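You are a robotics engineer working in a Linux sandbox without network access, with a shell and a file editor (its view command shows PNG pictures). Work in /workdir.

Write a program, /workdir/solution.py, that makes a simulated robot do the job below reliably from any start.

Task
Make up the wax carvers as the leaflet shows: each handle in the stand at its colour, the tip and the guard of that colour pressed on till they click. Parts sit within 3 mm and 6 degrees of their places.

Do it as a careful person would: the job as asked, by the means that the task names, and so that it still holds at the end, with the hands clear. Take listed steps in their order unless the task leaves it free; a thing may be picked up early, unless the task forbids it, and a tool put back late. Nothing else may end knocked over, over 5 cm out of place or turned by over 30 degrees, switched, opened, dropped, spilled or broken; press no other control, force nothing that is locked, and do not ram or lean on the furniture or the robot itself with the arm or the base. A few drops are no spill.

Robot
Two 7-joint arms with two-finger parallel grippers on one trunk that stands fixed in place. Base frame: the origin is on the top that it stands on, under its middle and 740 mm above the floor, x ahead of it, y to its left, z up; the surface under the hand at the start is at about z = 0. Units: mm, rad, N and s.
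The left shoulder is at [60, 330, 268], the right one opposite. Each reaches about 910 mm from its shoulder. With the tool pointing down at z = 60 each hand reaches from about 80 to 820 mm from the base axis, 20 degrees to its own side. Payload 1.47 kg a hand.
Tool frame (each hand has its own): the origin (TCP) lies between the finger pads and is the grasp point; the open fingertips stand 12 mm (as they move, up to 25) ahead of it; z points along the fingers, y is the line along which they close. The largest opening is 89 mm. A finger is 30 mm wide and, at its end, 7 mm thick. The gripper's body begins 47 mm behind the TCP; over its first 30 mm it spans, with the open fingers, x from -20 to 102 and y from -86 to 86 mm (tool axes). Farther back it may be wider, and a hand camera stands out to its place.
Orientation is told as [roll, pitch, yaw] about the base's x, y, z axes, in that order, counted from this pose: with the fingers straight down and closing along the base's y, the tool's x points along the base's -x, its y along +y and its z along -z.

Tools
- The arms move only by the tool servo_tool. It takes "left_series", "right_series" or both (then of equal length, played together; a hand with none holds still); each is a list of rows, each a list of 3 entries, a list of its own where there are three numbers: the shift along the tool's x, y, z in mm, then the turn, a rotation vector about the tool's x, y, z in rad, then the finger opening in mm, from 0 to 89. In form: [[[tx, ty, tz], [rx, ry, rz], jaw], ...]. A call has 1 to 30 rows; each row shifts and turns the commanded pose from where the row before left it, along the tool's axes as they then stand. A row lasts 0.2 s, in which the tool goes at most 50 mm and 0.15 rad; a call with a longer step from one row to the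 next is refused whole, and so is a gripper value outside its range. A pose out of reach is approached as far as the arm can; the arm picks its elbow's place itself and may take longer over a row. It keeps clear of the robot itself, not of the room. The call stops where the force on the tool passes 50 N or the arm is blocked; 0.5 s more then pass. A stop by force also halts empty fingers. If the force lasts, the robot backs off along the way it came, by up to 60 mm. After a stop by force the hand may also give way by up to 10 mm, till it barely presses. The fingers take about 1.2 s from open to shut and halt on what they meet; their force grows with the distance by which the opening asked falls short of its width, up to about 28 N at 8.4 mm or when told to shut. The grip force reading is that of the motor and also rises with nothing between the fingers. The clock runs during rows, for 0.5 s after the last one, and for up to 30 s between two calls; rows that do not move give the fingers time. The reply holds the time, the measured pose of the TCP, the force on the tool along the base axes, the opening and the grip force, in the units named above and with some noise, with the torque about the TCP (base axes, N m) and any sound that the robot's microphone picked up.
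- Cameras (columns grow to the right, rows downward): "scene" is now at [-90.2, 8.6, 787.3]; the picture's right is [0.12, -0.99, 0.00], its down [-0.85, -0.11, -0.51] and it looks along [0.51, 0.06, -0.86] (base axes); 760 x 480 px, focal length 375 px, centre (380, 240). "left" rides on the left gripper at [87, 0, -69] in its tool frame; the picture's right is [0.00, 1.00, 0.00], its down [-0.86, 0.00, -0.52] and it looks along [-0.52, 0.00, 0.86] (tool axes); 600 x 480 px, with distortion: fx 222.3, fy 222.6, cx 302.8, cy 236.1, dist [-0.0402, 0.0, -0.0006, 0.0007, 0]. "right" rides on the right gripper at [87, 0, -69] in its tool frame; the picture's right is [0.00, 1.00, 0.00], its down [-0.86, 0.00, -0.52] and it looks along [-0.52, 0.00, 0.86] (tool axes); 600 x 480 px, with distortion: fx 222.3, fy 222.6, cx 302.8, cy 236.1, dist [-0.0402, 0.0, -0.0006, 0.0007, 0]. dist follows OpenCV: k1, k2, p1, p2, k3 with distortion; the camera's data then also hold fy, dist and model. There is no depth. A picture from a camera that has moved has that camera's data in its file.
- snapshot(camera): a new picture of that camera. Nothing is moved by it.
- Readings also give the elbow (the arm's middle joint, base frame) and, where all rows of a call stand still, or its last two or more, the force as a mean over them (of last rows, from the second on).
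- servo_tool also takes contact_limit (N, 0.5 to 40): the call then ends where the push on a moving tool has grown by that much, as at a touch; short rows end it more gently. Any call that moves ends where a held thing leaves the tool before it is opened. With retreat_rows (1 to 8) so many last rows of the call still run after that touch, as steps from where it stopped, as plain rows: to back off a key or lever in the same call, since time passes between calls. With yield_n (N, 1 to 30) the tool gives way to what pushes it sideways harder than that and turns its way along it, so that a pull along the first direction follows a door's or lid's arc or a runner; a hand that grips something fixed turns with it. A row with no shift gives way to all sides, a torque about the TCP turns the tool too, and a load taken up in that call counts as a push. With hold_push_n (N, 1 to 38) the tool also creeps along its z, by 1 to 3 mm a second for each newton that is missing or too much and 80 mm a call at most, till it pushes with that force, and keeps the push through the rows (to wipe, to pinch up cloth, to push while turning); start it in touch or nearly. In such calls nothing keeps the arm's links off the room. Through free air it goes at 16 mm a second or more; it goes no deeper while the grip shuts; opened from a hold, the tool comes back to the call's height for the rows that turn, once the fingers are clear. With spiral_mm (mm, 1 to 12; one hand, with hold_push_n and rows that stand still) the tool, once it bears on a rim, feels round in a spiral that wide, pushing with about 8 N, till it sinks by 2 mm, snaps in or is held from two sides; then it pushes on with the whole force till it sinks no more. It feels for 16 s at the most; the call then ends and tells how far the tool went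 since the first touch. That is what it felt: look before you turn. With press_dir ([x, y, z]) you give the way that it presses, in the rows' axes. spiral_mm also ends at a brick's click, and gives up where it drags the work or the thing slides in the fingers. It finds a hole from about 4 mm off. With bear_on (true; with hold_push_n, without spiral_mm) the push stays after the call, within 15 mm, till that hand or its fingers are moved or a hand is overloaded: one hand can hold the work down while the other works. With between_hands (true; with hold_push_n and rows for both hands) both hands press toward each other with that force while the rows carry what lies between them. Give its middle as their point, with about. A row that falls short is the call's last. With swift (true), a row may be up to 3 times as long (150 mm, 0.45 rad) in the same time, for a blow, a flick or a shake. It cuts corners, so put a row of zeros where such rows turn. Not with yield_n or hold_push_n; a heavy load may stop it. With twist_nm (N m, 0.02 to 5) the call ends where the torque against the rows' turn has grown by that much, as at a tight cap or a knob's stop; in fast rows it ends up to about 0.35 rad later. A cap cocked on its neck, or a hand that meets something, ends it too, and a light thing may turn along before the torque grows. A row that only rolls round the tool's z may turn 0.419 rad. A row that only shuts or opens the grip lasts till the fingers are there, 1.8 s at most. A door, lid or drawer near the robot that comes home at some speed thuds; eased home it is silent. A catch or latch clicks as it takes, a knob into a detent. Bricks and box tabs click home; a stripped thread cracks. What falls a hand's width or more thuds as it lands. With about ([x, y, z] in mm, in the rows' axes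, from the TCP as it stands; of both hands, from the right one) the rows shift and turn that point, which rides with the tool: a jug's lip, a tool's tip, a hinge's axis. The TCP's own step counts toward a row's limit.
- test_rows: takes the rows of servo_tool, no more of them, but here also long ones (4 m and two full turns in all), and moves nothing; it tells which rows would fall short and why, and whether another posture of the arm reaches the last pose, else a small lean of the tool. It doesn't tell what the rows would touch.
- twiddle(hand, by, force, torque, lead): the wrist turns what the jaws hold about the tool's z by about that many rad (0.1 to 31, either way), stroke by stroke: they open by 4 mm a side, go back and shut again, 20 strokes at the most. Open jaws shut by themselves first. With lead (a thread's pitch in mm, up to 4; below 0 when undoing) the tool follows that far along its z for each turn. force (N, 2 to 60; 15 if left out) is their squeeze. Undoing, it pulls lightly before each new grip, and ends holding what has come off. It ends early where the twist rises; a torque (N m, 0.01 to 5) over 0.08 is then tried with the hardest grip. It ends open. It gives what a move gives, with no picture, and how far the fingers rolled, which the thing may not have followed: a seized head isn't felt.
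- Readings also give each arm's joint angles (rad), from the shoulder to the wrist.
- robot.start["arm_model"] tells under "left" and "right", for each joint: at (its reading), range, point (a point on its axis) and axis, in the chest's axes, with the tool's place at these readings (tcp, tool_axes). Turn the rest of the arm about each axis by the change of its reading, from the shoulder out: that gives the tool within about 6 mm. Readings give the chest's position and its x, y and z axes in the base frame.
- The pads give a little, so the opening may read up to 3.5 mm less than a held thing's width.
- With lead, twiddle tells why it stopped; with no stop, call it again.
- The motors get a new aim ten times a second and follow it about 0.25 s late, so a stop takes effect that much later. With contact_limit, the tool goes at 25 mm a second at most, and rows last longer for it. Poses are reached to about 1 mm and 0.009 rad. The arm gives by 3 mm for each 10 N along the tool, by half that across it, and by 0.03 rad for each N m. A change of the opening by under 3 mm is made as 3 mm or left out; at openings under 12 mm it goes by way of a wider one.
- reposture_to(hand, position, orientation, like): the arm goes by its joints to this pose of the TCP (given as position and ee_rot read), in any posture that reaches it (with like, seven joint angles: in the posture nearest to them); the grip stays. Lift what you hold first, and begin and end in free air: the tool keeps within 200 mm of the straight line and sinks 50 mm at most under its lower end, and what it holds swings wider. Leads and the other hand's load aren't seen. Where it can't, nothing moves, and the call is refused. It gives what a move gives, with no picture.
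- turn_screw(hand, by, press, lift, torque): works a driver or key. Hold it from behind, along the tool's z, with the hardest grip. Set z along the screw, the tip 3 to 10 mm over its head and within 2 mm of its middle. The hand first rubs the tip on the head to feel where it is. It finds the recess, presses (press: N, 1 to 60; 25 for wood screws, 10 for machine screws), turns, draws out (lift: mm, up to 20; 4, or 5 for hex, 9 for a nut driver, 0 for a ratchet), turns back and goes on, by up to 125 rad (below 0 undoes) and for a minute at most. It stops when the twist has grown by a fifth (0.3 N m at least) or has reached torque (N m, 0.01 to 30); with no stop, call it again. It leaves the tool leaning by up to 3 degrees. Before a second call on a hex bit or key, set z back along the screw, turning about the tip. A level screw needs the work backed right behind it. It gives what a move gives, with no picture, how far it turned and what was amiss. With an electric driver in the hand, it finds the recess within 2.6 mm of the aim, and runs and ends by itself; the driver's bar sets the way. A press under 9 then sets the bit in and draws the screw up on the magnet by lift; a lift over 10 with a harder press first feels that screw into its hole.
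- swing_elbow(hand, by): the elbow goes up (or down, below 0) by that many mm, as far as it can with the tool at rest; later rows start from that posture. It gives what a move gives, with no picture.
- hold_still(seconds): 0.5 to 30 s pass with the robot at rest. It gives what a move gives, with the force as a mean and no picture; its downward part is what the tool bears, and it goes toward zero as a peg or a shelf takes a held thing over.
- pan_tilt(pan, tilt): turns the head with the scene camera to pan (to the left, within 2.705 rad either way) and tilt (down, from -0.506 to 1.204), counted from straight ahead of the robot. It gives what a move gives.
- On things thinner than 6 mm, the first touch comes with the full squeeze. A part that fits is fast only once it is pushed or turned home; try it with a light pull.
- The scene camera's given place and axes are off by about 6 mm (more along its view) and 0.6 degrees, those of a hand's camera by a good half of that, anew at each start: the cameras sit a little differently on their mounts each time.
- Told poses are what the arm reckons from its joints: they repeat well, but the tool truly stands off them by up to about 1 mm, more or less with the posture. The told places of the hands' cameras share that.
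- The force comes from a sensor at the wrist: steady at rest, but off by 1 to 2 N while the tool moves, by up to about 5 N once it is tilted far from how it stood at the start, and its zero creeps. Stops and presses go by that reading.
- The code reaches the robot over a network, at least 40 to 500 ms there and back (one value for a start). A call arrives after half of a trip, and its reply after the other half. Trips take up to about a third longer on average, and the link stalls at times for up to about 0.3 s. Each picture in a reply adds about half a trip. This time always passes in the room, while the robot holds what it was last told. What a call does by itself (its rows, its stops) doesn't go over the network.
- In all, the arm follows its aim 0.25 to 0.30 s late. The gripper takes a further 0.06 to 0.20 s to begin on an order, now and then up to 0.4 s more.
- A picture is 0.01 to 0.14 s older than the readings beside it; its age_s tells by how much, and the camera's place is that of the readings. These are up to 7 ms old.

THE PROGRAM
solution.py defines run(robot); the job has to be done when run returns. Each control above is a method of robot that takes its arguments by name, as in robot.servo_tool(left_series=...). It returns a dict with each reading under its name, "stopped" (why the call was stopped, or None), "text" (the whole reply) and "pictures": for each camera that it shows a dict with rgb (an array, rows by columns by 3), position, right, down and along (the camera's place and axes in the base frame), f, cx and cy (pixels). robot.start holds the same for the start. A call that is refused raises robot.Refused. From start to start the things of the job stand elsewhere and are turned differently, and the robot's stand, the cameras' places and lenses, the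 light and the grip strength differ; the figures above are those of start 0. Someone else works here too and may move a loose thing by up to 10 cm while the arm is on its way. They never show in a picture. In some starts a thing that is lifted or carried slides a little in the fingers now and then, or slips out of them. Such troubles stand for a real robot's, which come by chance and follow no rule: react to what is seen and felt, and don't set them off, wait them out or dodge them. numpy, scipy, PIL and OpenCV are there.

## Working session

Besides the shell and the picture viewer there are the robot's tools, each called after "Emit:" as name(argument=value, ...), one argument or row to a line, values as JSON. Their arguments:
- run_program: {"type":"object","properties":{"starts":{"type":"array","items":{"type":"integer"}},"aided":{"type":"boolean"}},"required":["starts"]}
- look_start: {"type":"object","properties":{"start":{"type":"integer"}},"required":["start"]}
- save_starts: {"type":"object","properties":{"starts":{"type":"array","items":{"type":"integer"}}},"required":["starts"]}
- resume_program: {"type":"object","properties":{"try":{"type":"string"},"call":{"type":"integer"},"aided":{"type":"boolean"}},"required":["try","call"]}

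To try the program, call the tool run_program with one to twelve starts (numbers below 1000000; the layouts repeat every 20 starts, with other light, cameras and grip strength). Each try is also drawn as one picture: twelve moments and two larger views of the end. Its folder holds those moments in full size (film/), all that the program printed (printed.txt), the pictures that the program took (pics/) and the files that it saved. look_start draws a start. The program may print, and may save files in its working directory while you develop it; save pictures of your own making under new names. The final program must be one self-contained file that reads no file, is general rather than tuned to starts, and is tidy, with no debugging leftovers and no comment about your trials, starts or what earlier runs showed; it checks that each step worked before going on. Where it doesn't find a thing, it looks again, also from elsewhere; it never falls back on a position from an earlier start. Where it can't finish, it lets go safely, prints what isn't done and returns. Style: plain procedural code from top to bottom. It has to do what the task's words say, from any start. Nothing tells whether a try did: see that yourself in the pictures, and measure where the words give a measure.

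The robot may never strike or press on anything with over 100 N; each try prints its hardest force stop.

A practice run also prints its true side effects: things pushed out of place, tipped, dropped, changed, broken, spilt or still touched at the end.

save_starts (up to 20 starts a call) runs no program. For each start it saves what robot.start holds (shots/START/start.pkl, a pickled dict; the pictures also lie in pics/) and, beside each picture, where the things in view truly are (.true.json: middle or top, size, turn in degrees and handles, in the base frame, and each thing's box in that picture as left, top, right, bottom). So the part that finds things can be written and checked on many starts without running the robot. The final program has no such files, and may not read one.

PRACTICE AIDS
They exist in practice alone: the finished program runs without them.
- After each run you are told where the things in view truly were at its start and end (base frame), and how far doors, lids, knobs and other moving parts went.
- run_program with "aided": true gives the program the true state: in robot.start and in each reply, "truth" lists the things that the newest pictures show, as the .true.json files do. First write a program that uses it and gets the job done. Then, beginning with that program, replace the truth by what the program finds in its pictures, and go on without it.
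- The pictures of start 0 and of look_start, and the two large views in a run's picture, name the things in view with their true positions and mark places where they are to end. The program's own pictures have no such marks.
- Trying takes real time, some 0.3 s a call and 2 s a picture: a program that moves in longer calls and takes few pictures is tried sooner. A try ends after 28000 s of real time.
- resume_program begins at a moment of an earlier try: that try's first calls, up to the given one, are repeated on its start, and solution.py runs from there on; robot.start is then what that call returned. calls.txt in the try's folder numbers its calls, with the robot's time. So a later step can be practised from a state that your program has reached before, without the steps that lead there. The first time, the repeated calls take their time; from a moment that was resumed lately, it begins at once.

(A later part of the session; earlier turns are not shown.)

View /workdir/pics/m0.png

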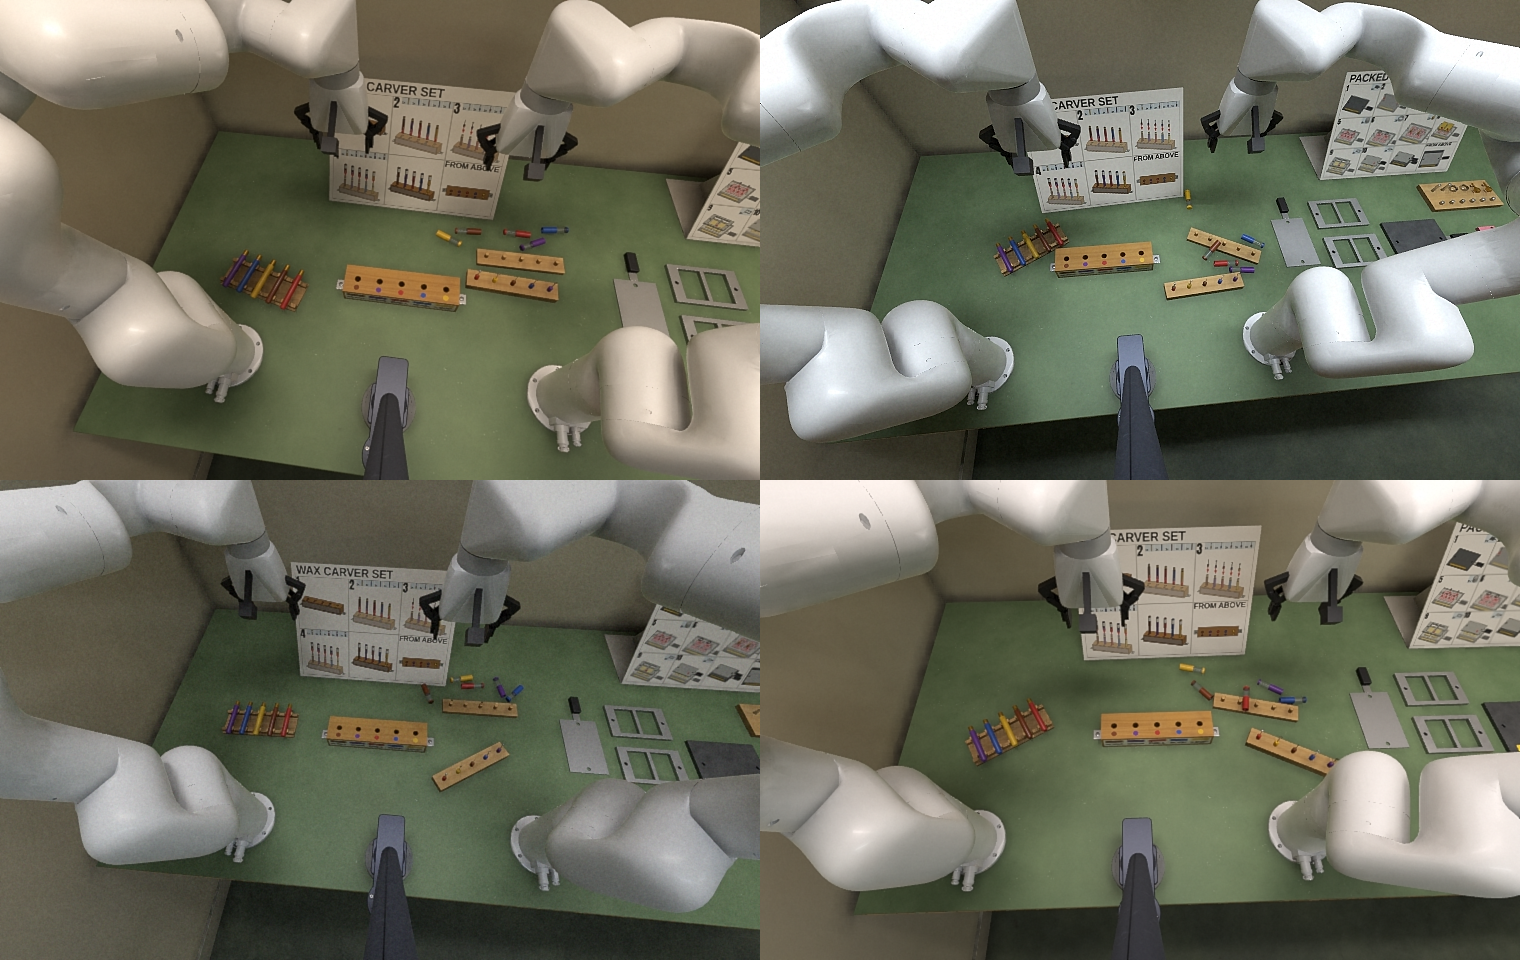

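View /workdir/pics/m1.png

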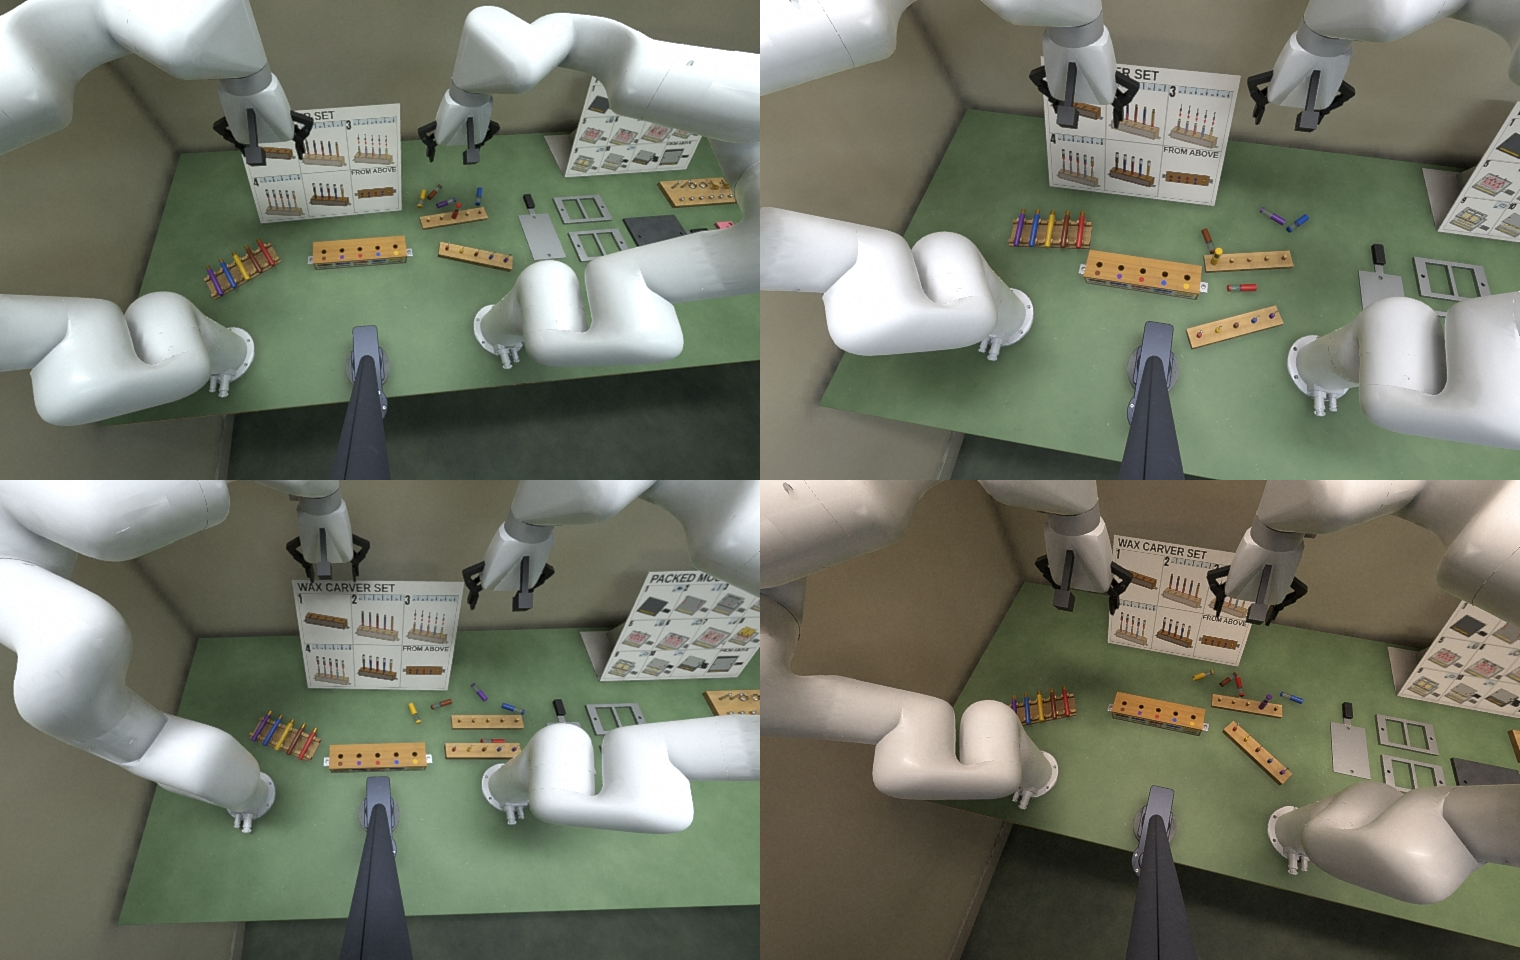

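View /workdir/pics/m2.png

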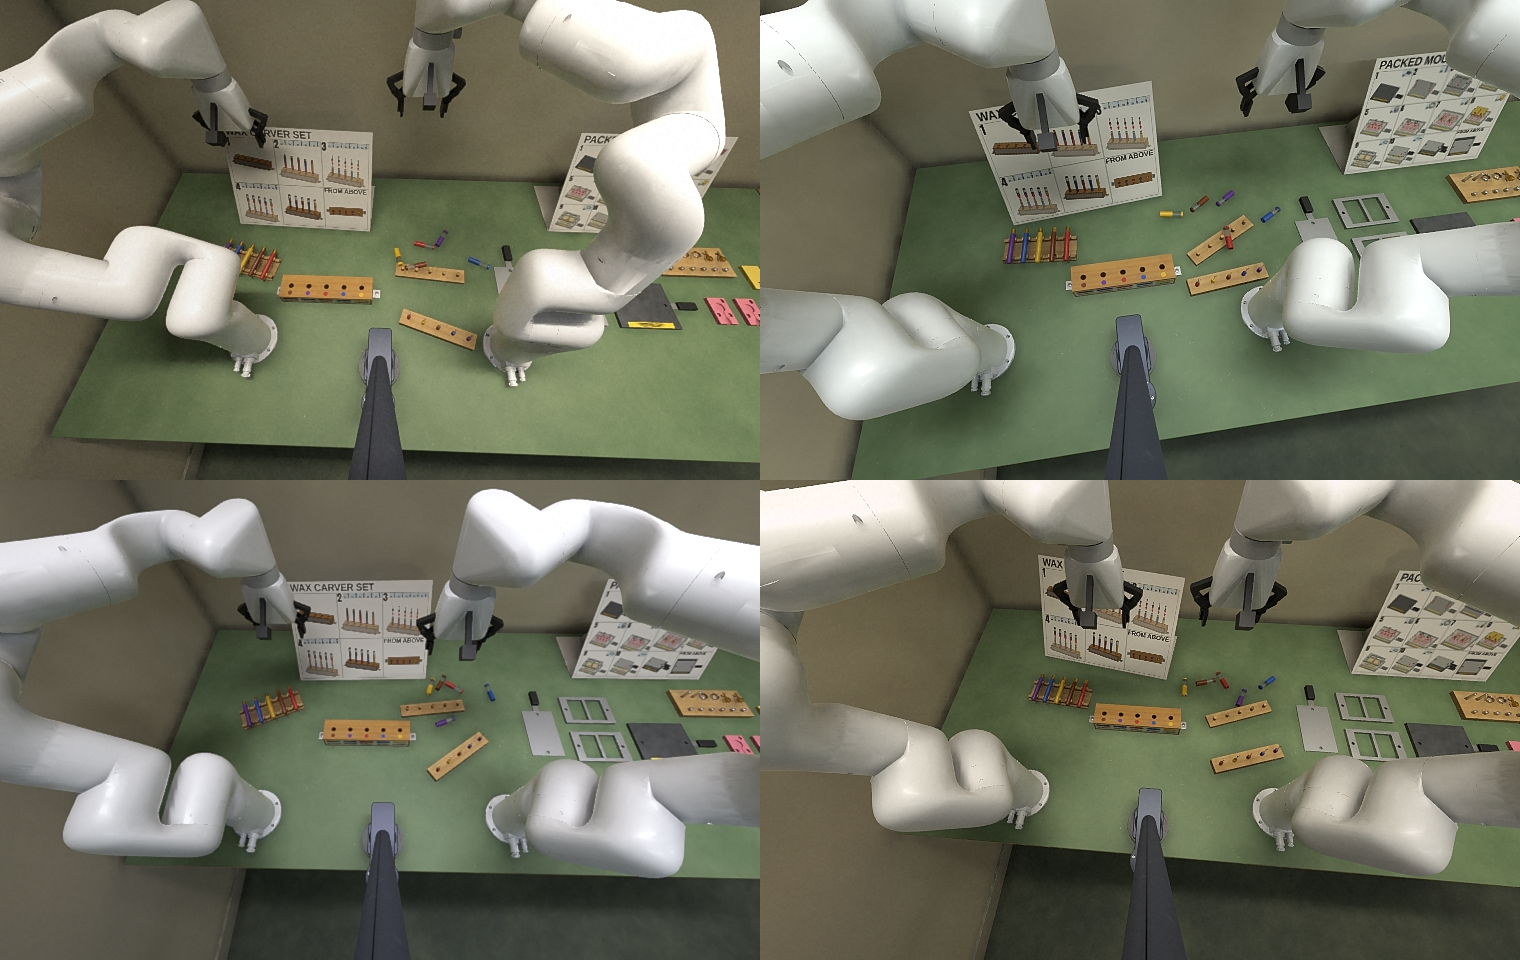

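View /workdir/pics/m3.png

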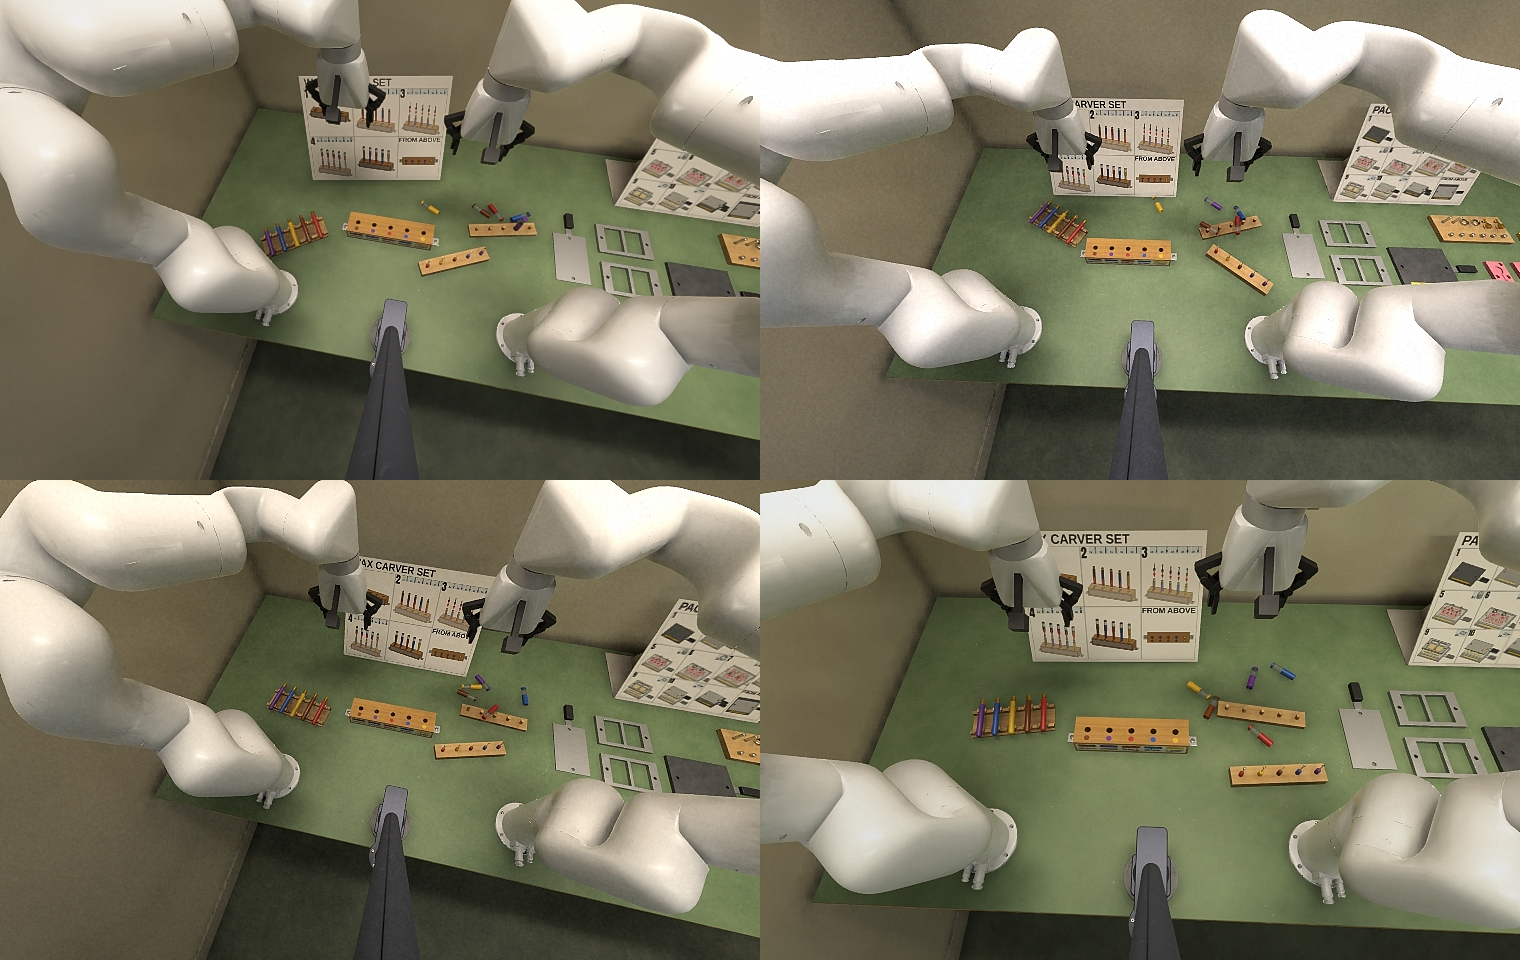

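View /workdir/pics/m4.png

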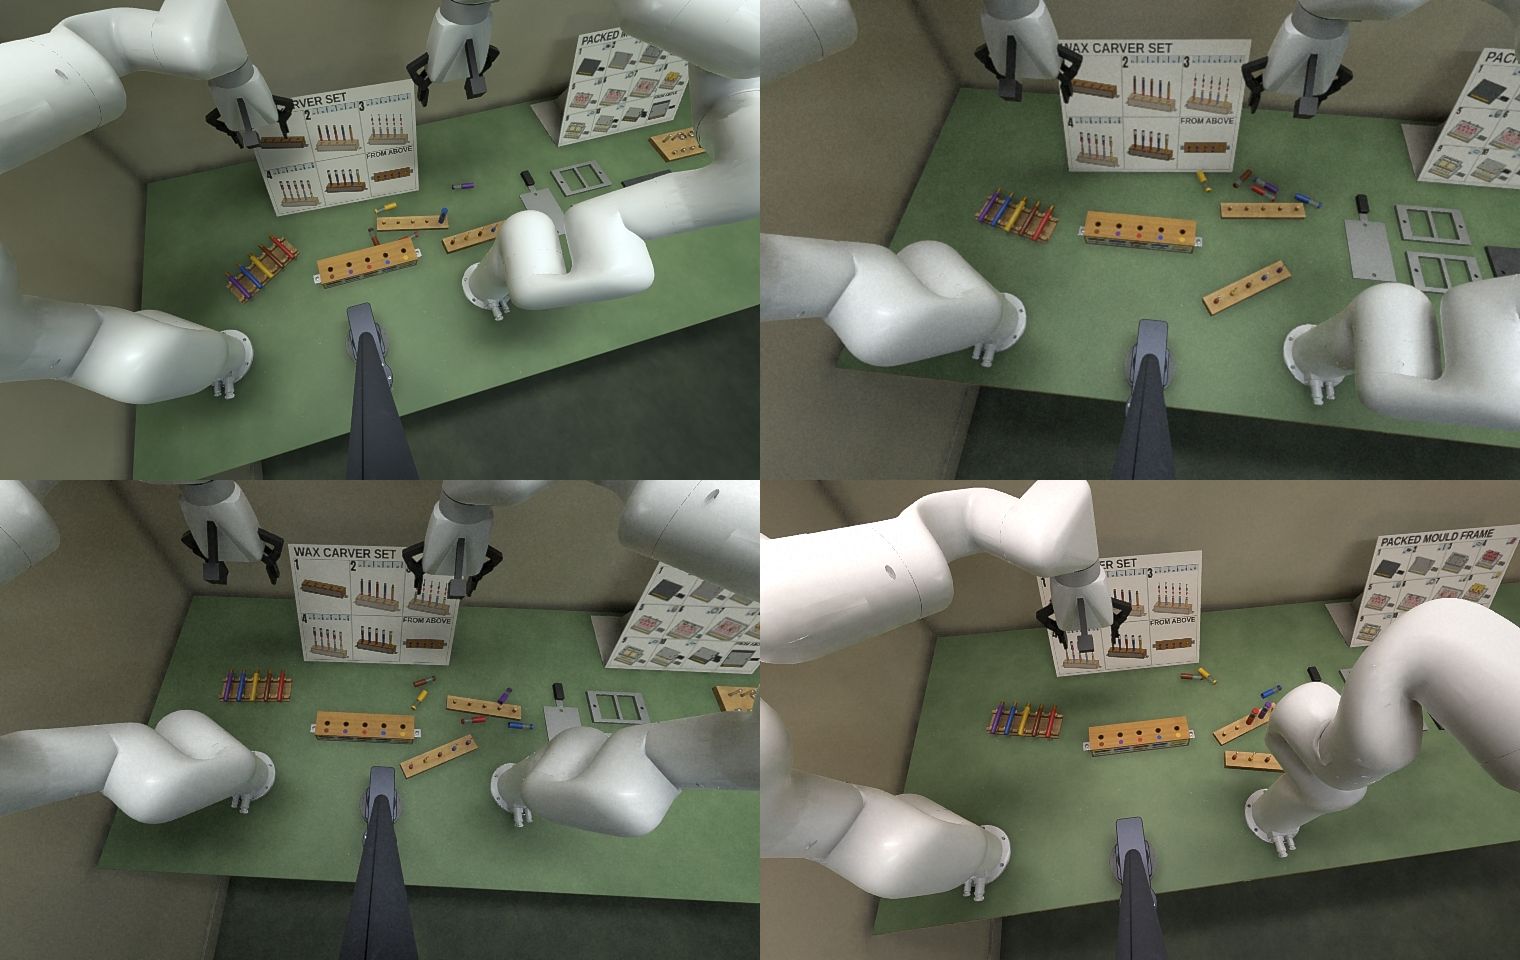

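```bash
mkdir -p /workdir/dev; cd /workdir; cat > dev/base.py <<'EOF'
import numpy as np, pickle, time
from scipy.spatial.transform import Rotation as Rot
R0 = np.diag([-1.0, 1.0, -1.0])
S = {}
def rot_of(rpy): return Rot.from_euler('xyz', rpy).as_matrix() @ R0
def ori(yaw=0, pitch=0, roll=0): return rot_of(np.radians([roll, pitch, yaw]))
def init(robot):
    S['robot']=robot; S['last']=robot.start
    for h in ('left','right'):
        S[h]=[np.array(robot.start[h+'_position'],float), rot_of(robot.start[h+'_ee_rot']), 89.0]
def rows_to(p0,R0_,p1,R1,jaw,step=40,ang=0.13):
    rv=Rot.from_matrix(R0_.T@R1).as_rotvec()
    n=int(max(1,np.ceil(np.linalg.norm(p1-p0)/step),np.ceil(np.linalg.norm(rv)/ang)))
    rows=[];R=R0_.copy();d=(p1-p0)/n
    for i in range(n):
        rows.append([(R.T@d).tolist(),(rv/n).tolist(),float(jaw)])
        R=R@Rot.from_rotvec(rv/n).as_matrix()
    return rows
def meas(h):
    r=S['last']; return np.array(r[h+'_position'],float), rot_of(r[h+'_ee_rot'])
def move(h,p=None,R=None,jaw=None,step=40,extra=0,**kw):
    p0,Ra,j=S[h]
    p=p0 if p is None else np.array(p,float); R=Ra if R is None else R; jaw=j if jaw is None else jaw
    rows=rows_to(p0,Ra,p,R,jaw,step)+[[[0,0,0],[0,0,0],float(jaw)]]*extra
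    for i in range(0,len(rows),30):
        r=S['robot'].servo_tool(**{h+'_series':rows[i:i+30]},**kw); S['last']=r
    S[h]=[p,R,jaw]
    pm,Rm=meas(h)
    print(h,'to',np.round(p,1),'err',np.round(pm-p,1),np.round(np.degrees(Rot.from_matrix(Rm@R.T).as_rotvec()),1),'F',r[h+'_ft_force'],'w',r[h+'_width'],'stop',r['stopped'],'t',r['clock'],list(r['pictures']))
    return r
def snap(cam):
    r=S['robot'].snapshot(camera=cam); return r['pictures'][cam]
CAM=np.array([87.,0,-69])
def look(h,target,dist,yaw=0,pitch=0):
    R=ori(yaw,pitch); a=R@np.array([-0.517,0,0.856])
    p=np.array(target,float)-a*dist-R@CAM
    return p,R
EOF
cat dev/base.py > solution.py; cat >> solution.py <<'EOF'
def run(robot):
    init(robot)
    r=move('right',[380,-300,260])
    print(r['text'])
    r=robot.snapshot(camera='scene'); print(r['text'], r.keys())
    move('left',[330,145,260])
    move('left',[370,60,200],ori(0,-35)); snap('left')
    move('left',[370,-60,200],ori(0,-35)); snap('left')
    move('left',[380,60,110],ori(0,-35)); snap('left')
    move('left',[380,-60,110],ori(0,-35)); snap('left')
    move('left',[300,50,200],ori(0,0)); snap('left')
    move('left',[280,50,120],ori(0,0)); snap('left')
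    move('left',[300,50,120],ori(0,25)); snap('left')
    move('left',[300,300,200],ori(0,0))
    move('left',[260,308,80],ori(-14,0)); snap('left')
    move('left',[260,308,70],ori(-14,25)); snap('left')
    move('right',[330,-245,150],ori(0,0)); snap('right')
    move('right',[290,-245,95],ori(0,0)); snap('right')
    move('right',[420,-130,90],ori(0,0)); snap('right')
    move('right',[420,-130,40],ori(0,0)); snap('right')
    move('right',[420,-130,90],ori(0,0));
    move('right',[430,-300,90],ori(0,0)); snap('right')
    move('right',[430,-300,45],ori(0,0)); snap('right')
    move('right',[430,-300,200],ori(0,0));
EOF
```

```text
(no output)
```

Emit:
run_program(
  starts=[0],
  aided=true,
)

```text
start 0: the program ran to its end; ended at 33 s after 36 calls; force stops 0; side effects: none; picture: runs/002_start0/film.png
truly, at the start (base frame, mm): needle carver handle middle [220.0, 273.0, 23.0], turned -104.0 degrees; spoon carver handle middle [245.0, 378.0, 23.0], turned -104.0 degrees; ball carver handle middle [211.0, 238.0, 23.0], turned -104.0 degrees; hook carver handle middle [237.0, 344.0, 23.0], turned -104.0 degrees; loop carver handle middle [228.0, 308.0, 23.0], turned -104.0 degrees; needle tip middle [288.0, -245.0, 36.0], turned -93.0 degrees; tip guard middle [423.0, -148.0, 8.0], turned 97.0 degrees; spoon tip middle [284.0, -325.0, 36.0], turned -93.0 degrees; tip guard middle [406.0, -303.0, 8.0], turned 120.0 degrees; ball tip middle [292.0, -165.0, 34.0], turned -93.0 degrees; tip guard middle [432.0, -267.0, 8.0], turned 91.0 degrees; hook tip middle [286.0, -285.0, 36.0], turned -93.0 degrees; tip guard middle [454.0, -361.0, 8.0], turned -80.0 degrees; loop tip middle [290.0, -205.0, 36.0], turned -93.0 degrees;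 tip guard middle [396.0, -102.0, 8.0], turned -112.0 degrees; carver set leaflet middle [567.0, -2.0, 133.0], turned -91.0 degrees
truly, at the end (base frame, mm): needle carver handle middle [220.0, 273.0, 23.0], turned -104.0 degrees; spoon carver handle middle [245.0, 378.0, 23.0], turned -104.0 degrees; ball carver handle middle [211.0, 238.0, 23.0], turned -104.0 degrees; hook carver handle middle [237.0, 344.0, 23.0], turned -104.0 degrees; loop carver handle middle [228.0, 308.0, 23.0], turned -104.0 degrees; needle tip middle [288.0, -245.0, 36.0], turned -93.0 degrees; tip guard middle [423.0, -148.0, 8.0], turned 97.0 degrees; spoon tip middle [284.0, -325.0, 36.0], turned -93.0 degrees; tip guard middle [406.0, -303.0, 8.0], turned 120.0 degrees; ball tip middle [292.0, -165.0, 34.0], turned -93.0 degrees; tip guard middle [432.0, -267.0, 8.0], turned 91.0 degrees; hook tip middle [286.0, -285.0, 36.0], turned -93.0 degrees; tip guard middle [454.0, -361.0, 8.0], turned -80.0 degrees; loop tip middle [290.0, -205.0, 36.0], turned -93.0 degrees; tip guard middle [396.0, -102.0, 8.0], turned -112.0 degrees; handle rest middle [223.0, 310.0, 11.0], turned -104.0 degrees
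01]
right_width: 88.7
right_grip_force: 0.0
right_joint angles: [1.129, -0.827, -0.785, 2.405, -0.553, 1.414, -2.513]
right_elbow: [12.0, -517.8, 494.0]
right joints allow a turn about the tool's z of: [6.283, -1.396]
chest position: [-0.1, 0.0, 268.0]
chest axes: [[1.0, -0.0001, 0.0], [0.0001, 1.0, 0.0], [0.0, 0.0, 1.0]]
head pan, tilt: [0.122, 1.037]
taken dict_keys(['stopped', 'text', 'taken', 'truth', 'pictures'])
left to [330. 145. 260.] err [-0.1  0.1 -0.5] [ 0.  -0.2  0. ] F [-0.2, 0.1, -0.7] w 88.7 stop None t 2.8 []
left to [370.  60. 200.] err [ 0.  -0.1 -0.3] [ 0.1 -0.1  0.2] F [-0.1, 0.1, -0.5] w 88.7 stop None t 4.4 []
left to [370. -60. 200.] err [ 0.3  0.  -0.3] [ 0.1 -0.2  0.3] F [0.2, 0.3, 0.0] w 88.7 stop None t 5.7 []
left to [380.  60. 110.] err [-0.4  0.1 -0.6] [-0.1 -0.3  0.2] F [0.5, 0.2, -0.4] w 88.7 stop None t 7.2 []
left to [380. -60. 110.] err [ 1.1  1.4 -0.4] [ 0.  -0.2  0.2] F [0.0, 0.3, -0.4] w 88.7 stop None t 9.3 []
left to [300.  50. 200.] err [-0.1  0.5 -0.7] [0. 0. 0.] F [0.1, -0.5, -0.3] w 88.7 stop None t 11.8 []
left to [280.  50. 120.] err [-0.3  0.3 -1.1] [0.  0.1 0. ] F [0.0, 0.2, -0.3] w 88.7 stop None t 13.2 []
left to [300.  50. 120.] err [-0.8  0.1 -1. ] [-0.1 -0.1 -0.1] F [-0.2, 0.3, -0.2] w 88.7 stop None t 15.5 []
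left to [300. 300. 200.] err [ 0.6  0.1 -0.1] [0. 0. 0.] F [0.4, 0.3, 0.5] w 88.7 stop None t 18.4 []
left to [260. 308.  80.] err [ 0.5 -0.5 -0.9] [-0.1 -0.   0.2] F [0.2, -0.1, -0.4] w 88.7 stop None t 20.0 []
left to [260. 308.  70.] err [ 0.8  0.4 -0.8] [ 0.1 -0.1 -0.1] F [0.0, 0.0, -0.4] w 88.7 stop None t 21.5 []
right to [ 330. -245.  150.] err [-0.5 -0.2  0.2] [ 0.1 -0.  -0.1] F [0.2, -0.5, -0.1] w 88.7 stop None t 23.2 []
right to [ 290. -245.   95.] err [0.5 0.5 0.2] [ 0.1 -0.  -0.1] F [0.3, -0.5, -0.6] w 88.7 stop None t 24.3 []
right to [ 420. -130.   90.] err [0.1 0.5 0.4] [0. 0. 0.] F [-0.3, 0.2, -0.4] w 88.7 stop None t 26.3 []
right to [ 420. -130.   40.] err [ 0.5 -0.5 -0.1] [ 0.   0.1 -0.1] F [0.2, 0.0, -0.1] w 88.7 stop None t 27.4 []
right to [ 420. -130.   90.] err [-0.4  0.   0. ] [ 0.1 -0.  -0.1] F [0.2, 0.1, -0.2] w 88.7 stop None t 28.6 []
right to [ 430. -300.   90.] err [-0.8 -0.7  0.2] [ 0.2 -0.  -0.1] F [0.0, -0.2, -0.2] w 88.7 stop None t 30.2 []
right to [ 430. -300.   45.] err [-0.2  0.2  0.2] [0.  0.1 0. ] F [-0.1, -0.2, -0.2] w 88.7 stop None t 31.3 []
right to [ 430. -300.  200.] err [-0.1 -0.7  0.3] [ 0.1 -0.1 -0.1] F [0.6, -0.1, -0.2] w 88.7 stop None t 33.1 []
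```

```bash
cd /workdir; ls runs/002_start0 runs/002_start0/*/; head -30 runs/002_start0/printed.txt; head runs/002_start0/calls.txt; cat > dev/mont.py <<'EOF'
import sys
from PIL import Image
out=sys.argv[1]; cols=int(sys.argv[2]); sc=float(sys.argv[3]); fs=sys.argv[4:]
ims=[Image.open(f).convert('RGB') for f in fs]
ims=[i.resize((int(i.width*sc),int(i.height*sc)),Image.LANCZOS) for i in ims]
w=max(i.width for i in ims);h=max(i.height for i in ims)
im=Image.new('RGB',(w*cols,h*((len(ims)+cols-1)//cols)))
for k,i in enumerate(ims): im.paste(i,((k%cols)*w,(k//cols)*h))
im.save(out)
EOF
python3 dev/mont.py pics/a.png 2 1.5 $(ls runs/002_start0/pics/*left.png | tail -9 | head -4)
```

```text
runs/002_start0:
calls.txt
film
film.png
pics
printed.txt
solution.py

runs/002_start0/film/:
00_0s.png
01_1s.png
02_1s.png
03_7s.png
04_13s.png
05_13s.png
06_18s.png
07_18s.png
08_24s.png
09_30s.png
10_30s.png
11_33s.png

runs/002_start0/pics/:
000_left.json
000_left.png
000_right.json
000_right.png
000_scene.json
000_scene.png
002_scene.json
002_scene.png
005_left.json
005_left.png
007_left.json
007_left.png
010_left.json
010_left.png
012_left.json
012_left.png
014_left.json
014_left.png
017_left.json
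017_left.png
019_left.json
019_left.png
023_left.json
023_left.png
025_left.json
025_left.png
027_right.json
027_right.png
030_right.json
030_right.png
032_right.json
032_right.png
034_right.json
034_right.png
038_right.json
038_right.png
040_right.json
040_right.png
right to [ 380. -300.  260.] err [ 0.2 -0.3  0. ] [ 0.2 -0.2  0. ] F [0.5, -0.2, 0.7] w 88.7 stop None t 1.4 []
clock: 1.4
left_position: [439.8, 144.7, 252.4]
left_ee_rot: [0.0, 0.0, 0.0]
left_ft_force: [-0.2, 0.0, 0.1]
left_ft_torque: [0.0, -0.03, 0.0]
left_width: 88.7
left_grip_force: 0.1
left_joint angles: [0.693, -0.176, -0.225, 2.155, -0.044, 1.159, -2.651]
left_elbow: [67.1, 340.0, 565.0]
right_position: [380.2, -300.3, 260.0]
right_ee_rot: [0.005, -0.003, 0.0]
right_ft_force: [0.5, -0.2, 0.7]
right_ft_torque: [0.03, 0.07, -0.01]
right_width: 88.7
right_grip_force: 0.0
right_joint angles: [1.129, -0.827, -0.785, 2.405, -0.553, 1.414, -2.513]
right_elbow: [12.0, -517.8, 494.0]
right joints allow a turn about the tool's z of: [6.283, -1.396]
chest position: [-0.1, 0.0, 268.0]
chest axes: [[1.0, -0.0001, 0.0], [0.0001, 1.0, 0.0], [0.0, 0.0, 1.0]]
head pan, tilt: [0.122, 1.037]
taken dict_keys(['stopped', 'text', 'taken', 'truth', 'pictures'])
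left to [330. 145. 260.] err [-0.1  0.1 -0.5] [ 0.  -0.2  0. ] F [-0.2, 0.1, -0.7] w 88.7 stop None t 2.8 []
left to [370.  60. 200.] err [ 0.  -0.1 -0.3] [ 0.1 -0.1  0.2] F [-0.1, 0.1, -0.5] w 88.7 stop None t 4.4 []
left to [370. -60. 200.] err [ 0.3  0.  -0.3] [ 0.1 -0.2  0.3] F [0.2, 0.3, 0.0] w 88.7 stop None t 5.7 []
left to [380.  60. 110.] err [-0.4  0.1 -0.6] [-0.1 -0.3  0.2] F [0.5, 0.2, -0.4] w 88.7 stop None t 7.2 []
left to [380. -60. 110.] err [ 1.1  1.4 -0.4] [ 0.  -0.2  0.2] F [0.0, 0.3, -0.4] w 88.7 stop None t 9.3 []
left to [300.  50. 200.] err [-0.1  0.5 -0.7] [0. 0. 0.] F [0.1, -0.5, -0.3] w 88.7 stop None t 11.8 []
left to [280.  50. 120.] err [-0.3  0.3 -1.1] [0.  0.1 0. ] F [0.0, 0.2, -0.3] w 88.7 stop None t 13.2 []
1 1.4 s servo_tool
2 1.5 s snapshot
3 2.8 s servo_tool
4 4.4 s servo_tool
5 4.4 s snapshot
6 5.7 s servo_tool
7 5.7 s snapshot
8 7.2 s servo_tool
9 7.3 s snapshot
10 9.3 s servo_tool
```

View /workdir/pics/a.png

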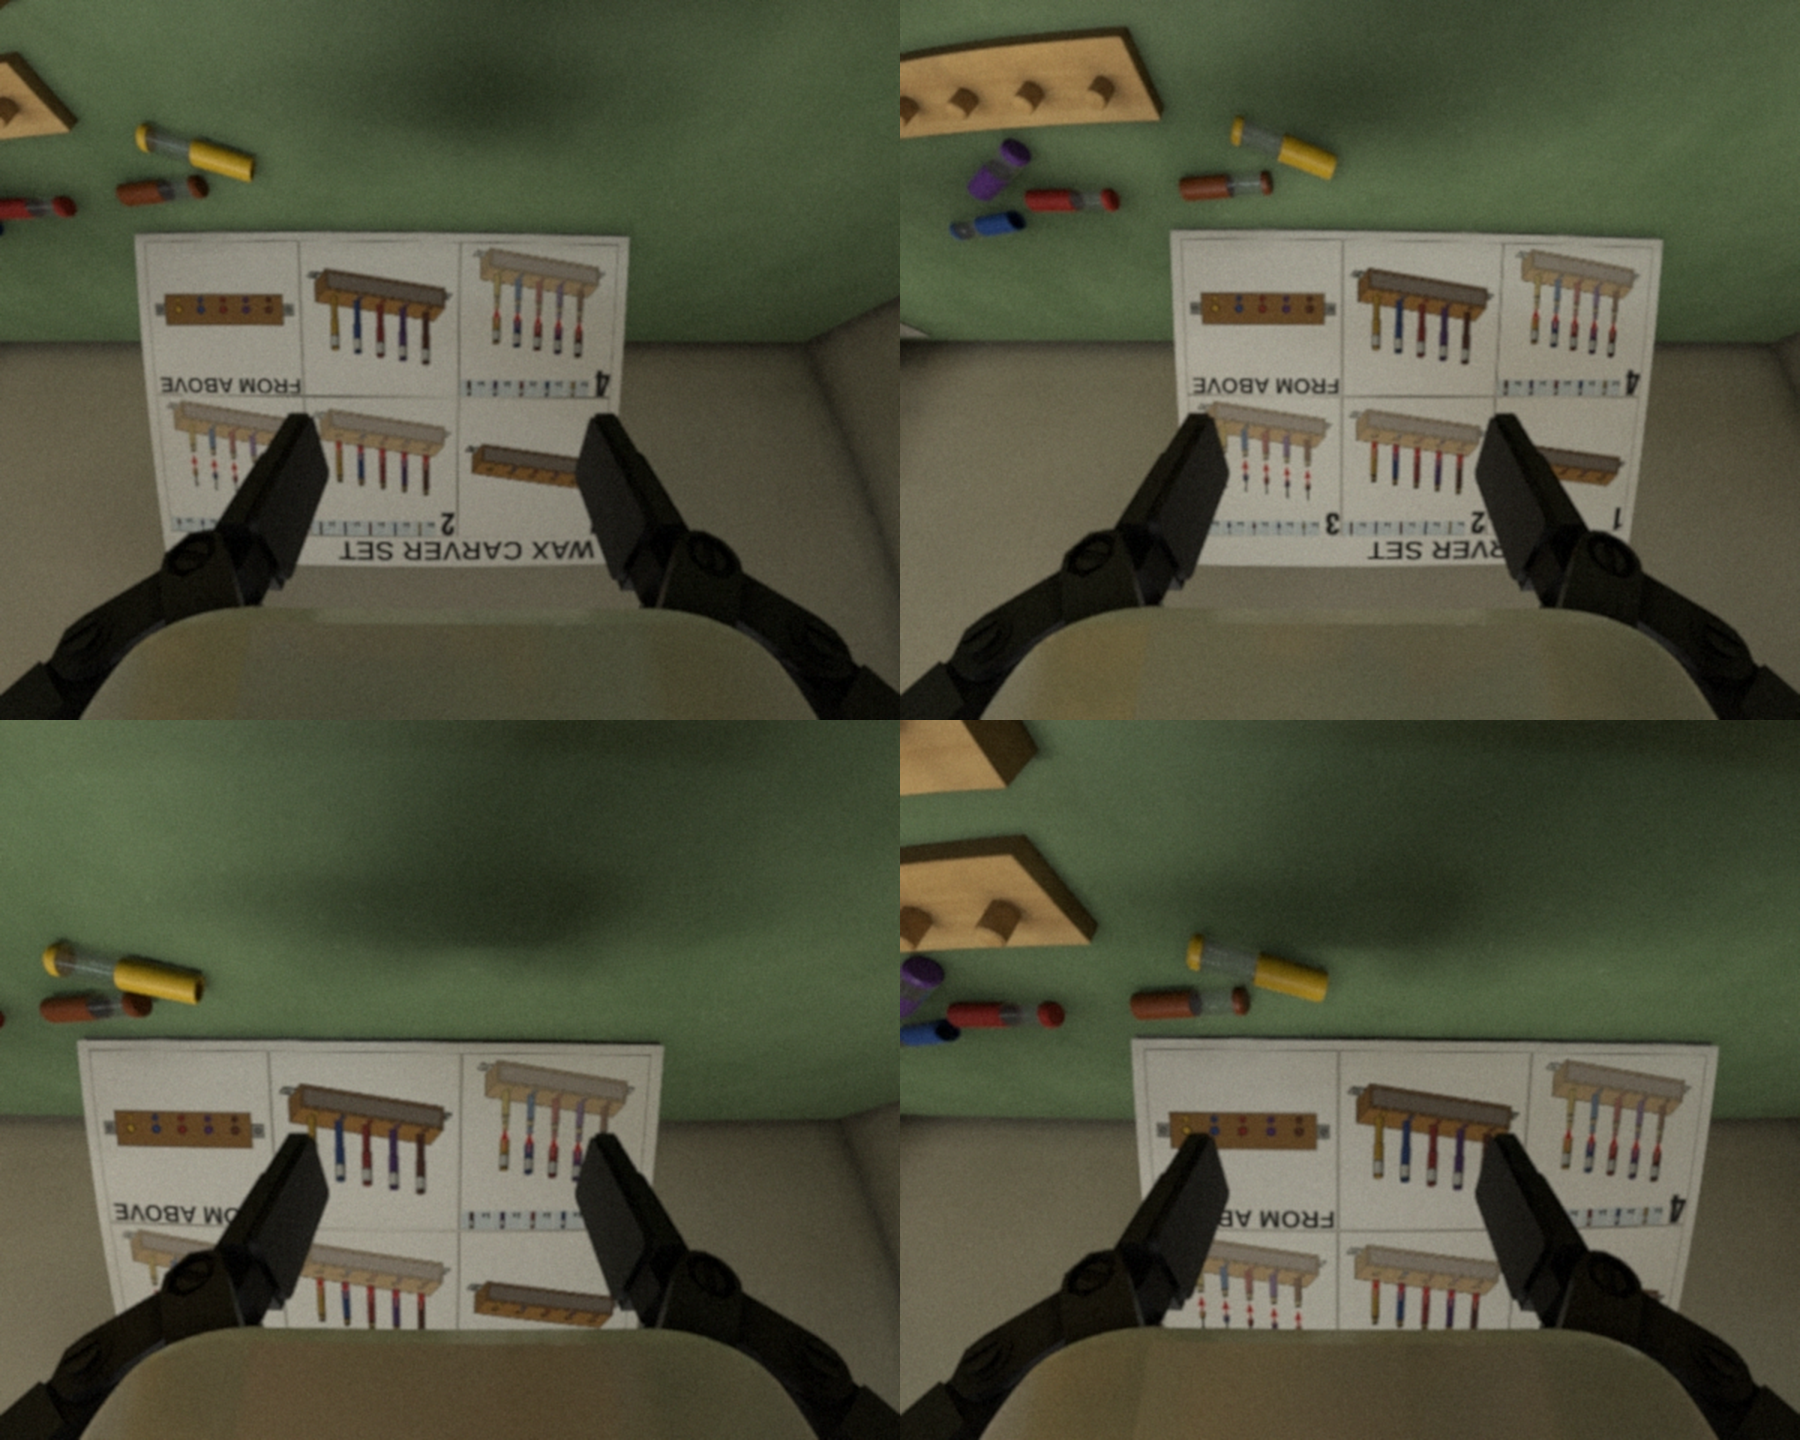

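```bash
cd /workdir; P=runs/002_start0/pics; python3 dev/mont.py pics/a.png 2 1.5 $P/017_left.png $P/019_left.png $P/023_left.png $P/025_left.png;  python3 dev/mont.py pics/b.png 2 1.5 $P/027_right.png $P/030_right.png $P/034_right.png $P/040_right.png
```

```text
(no output)
```

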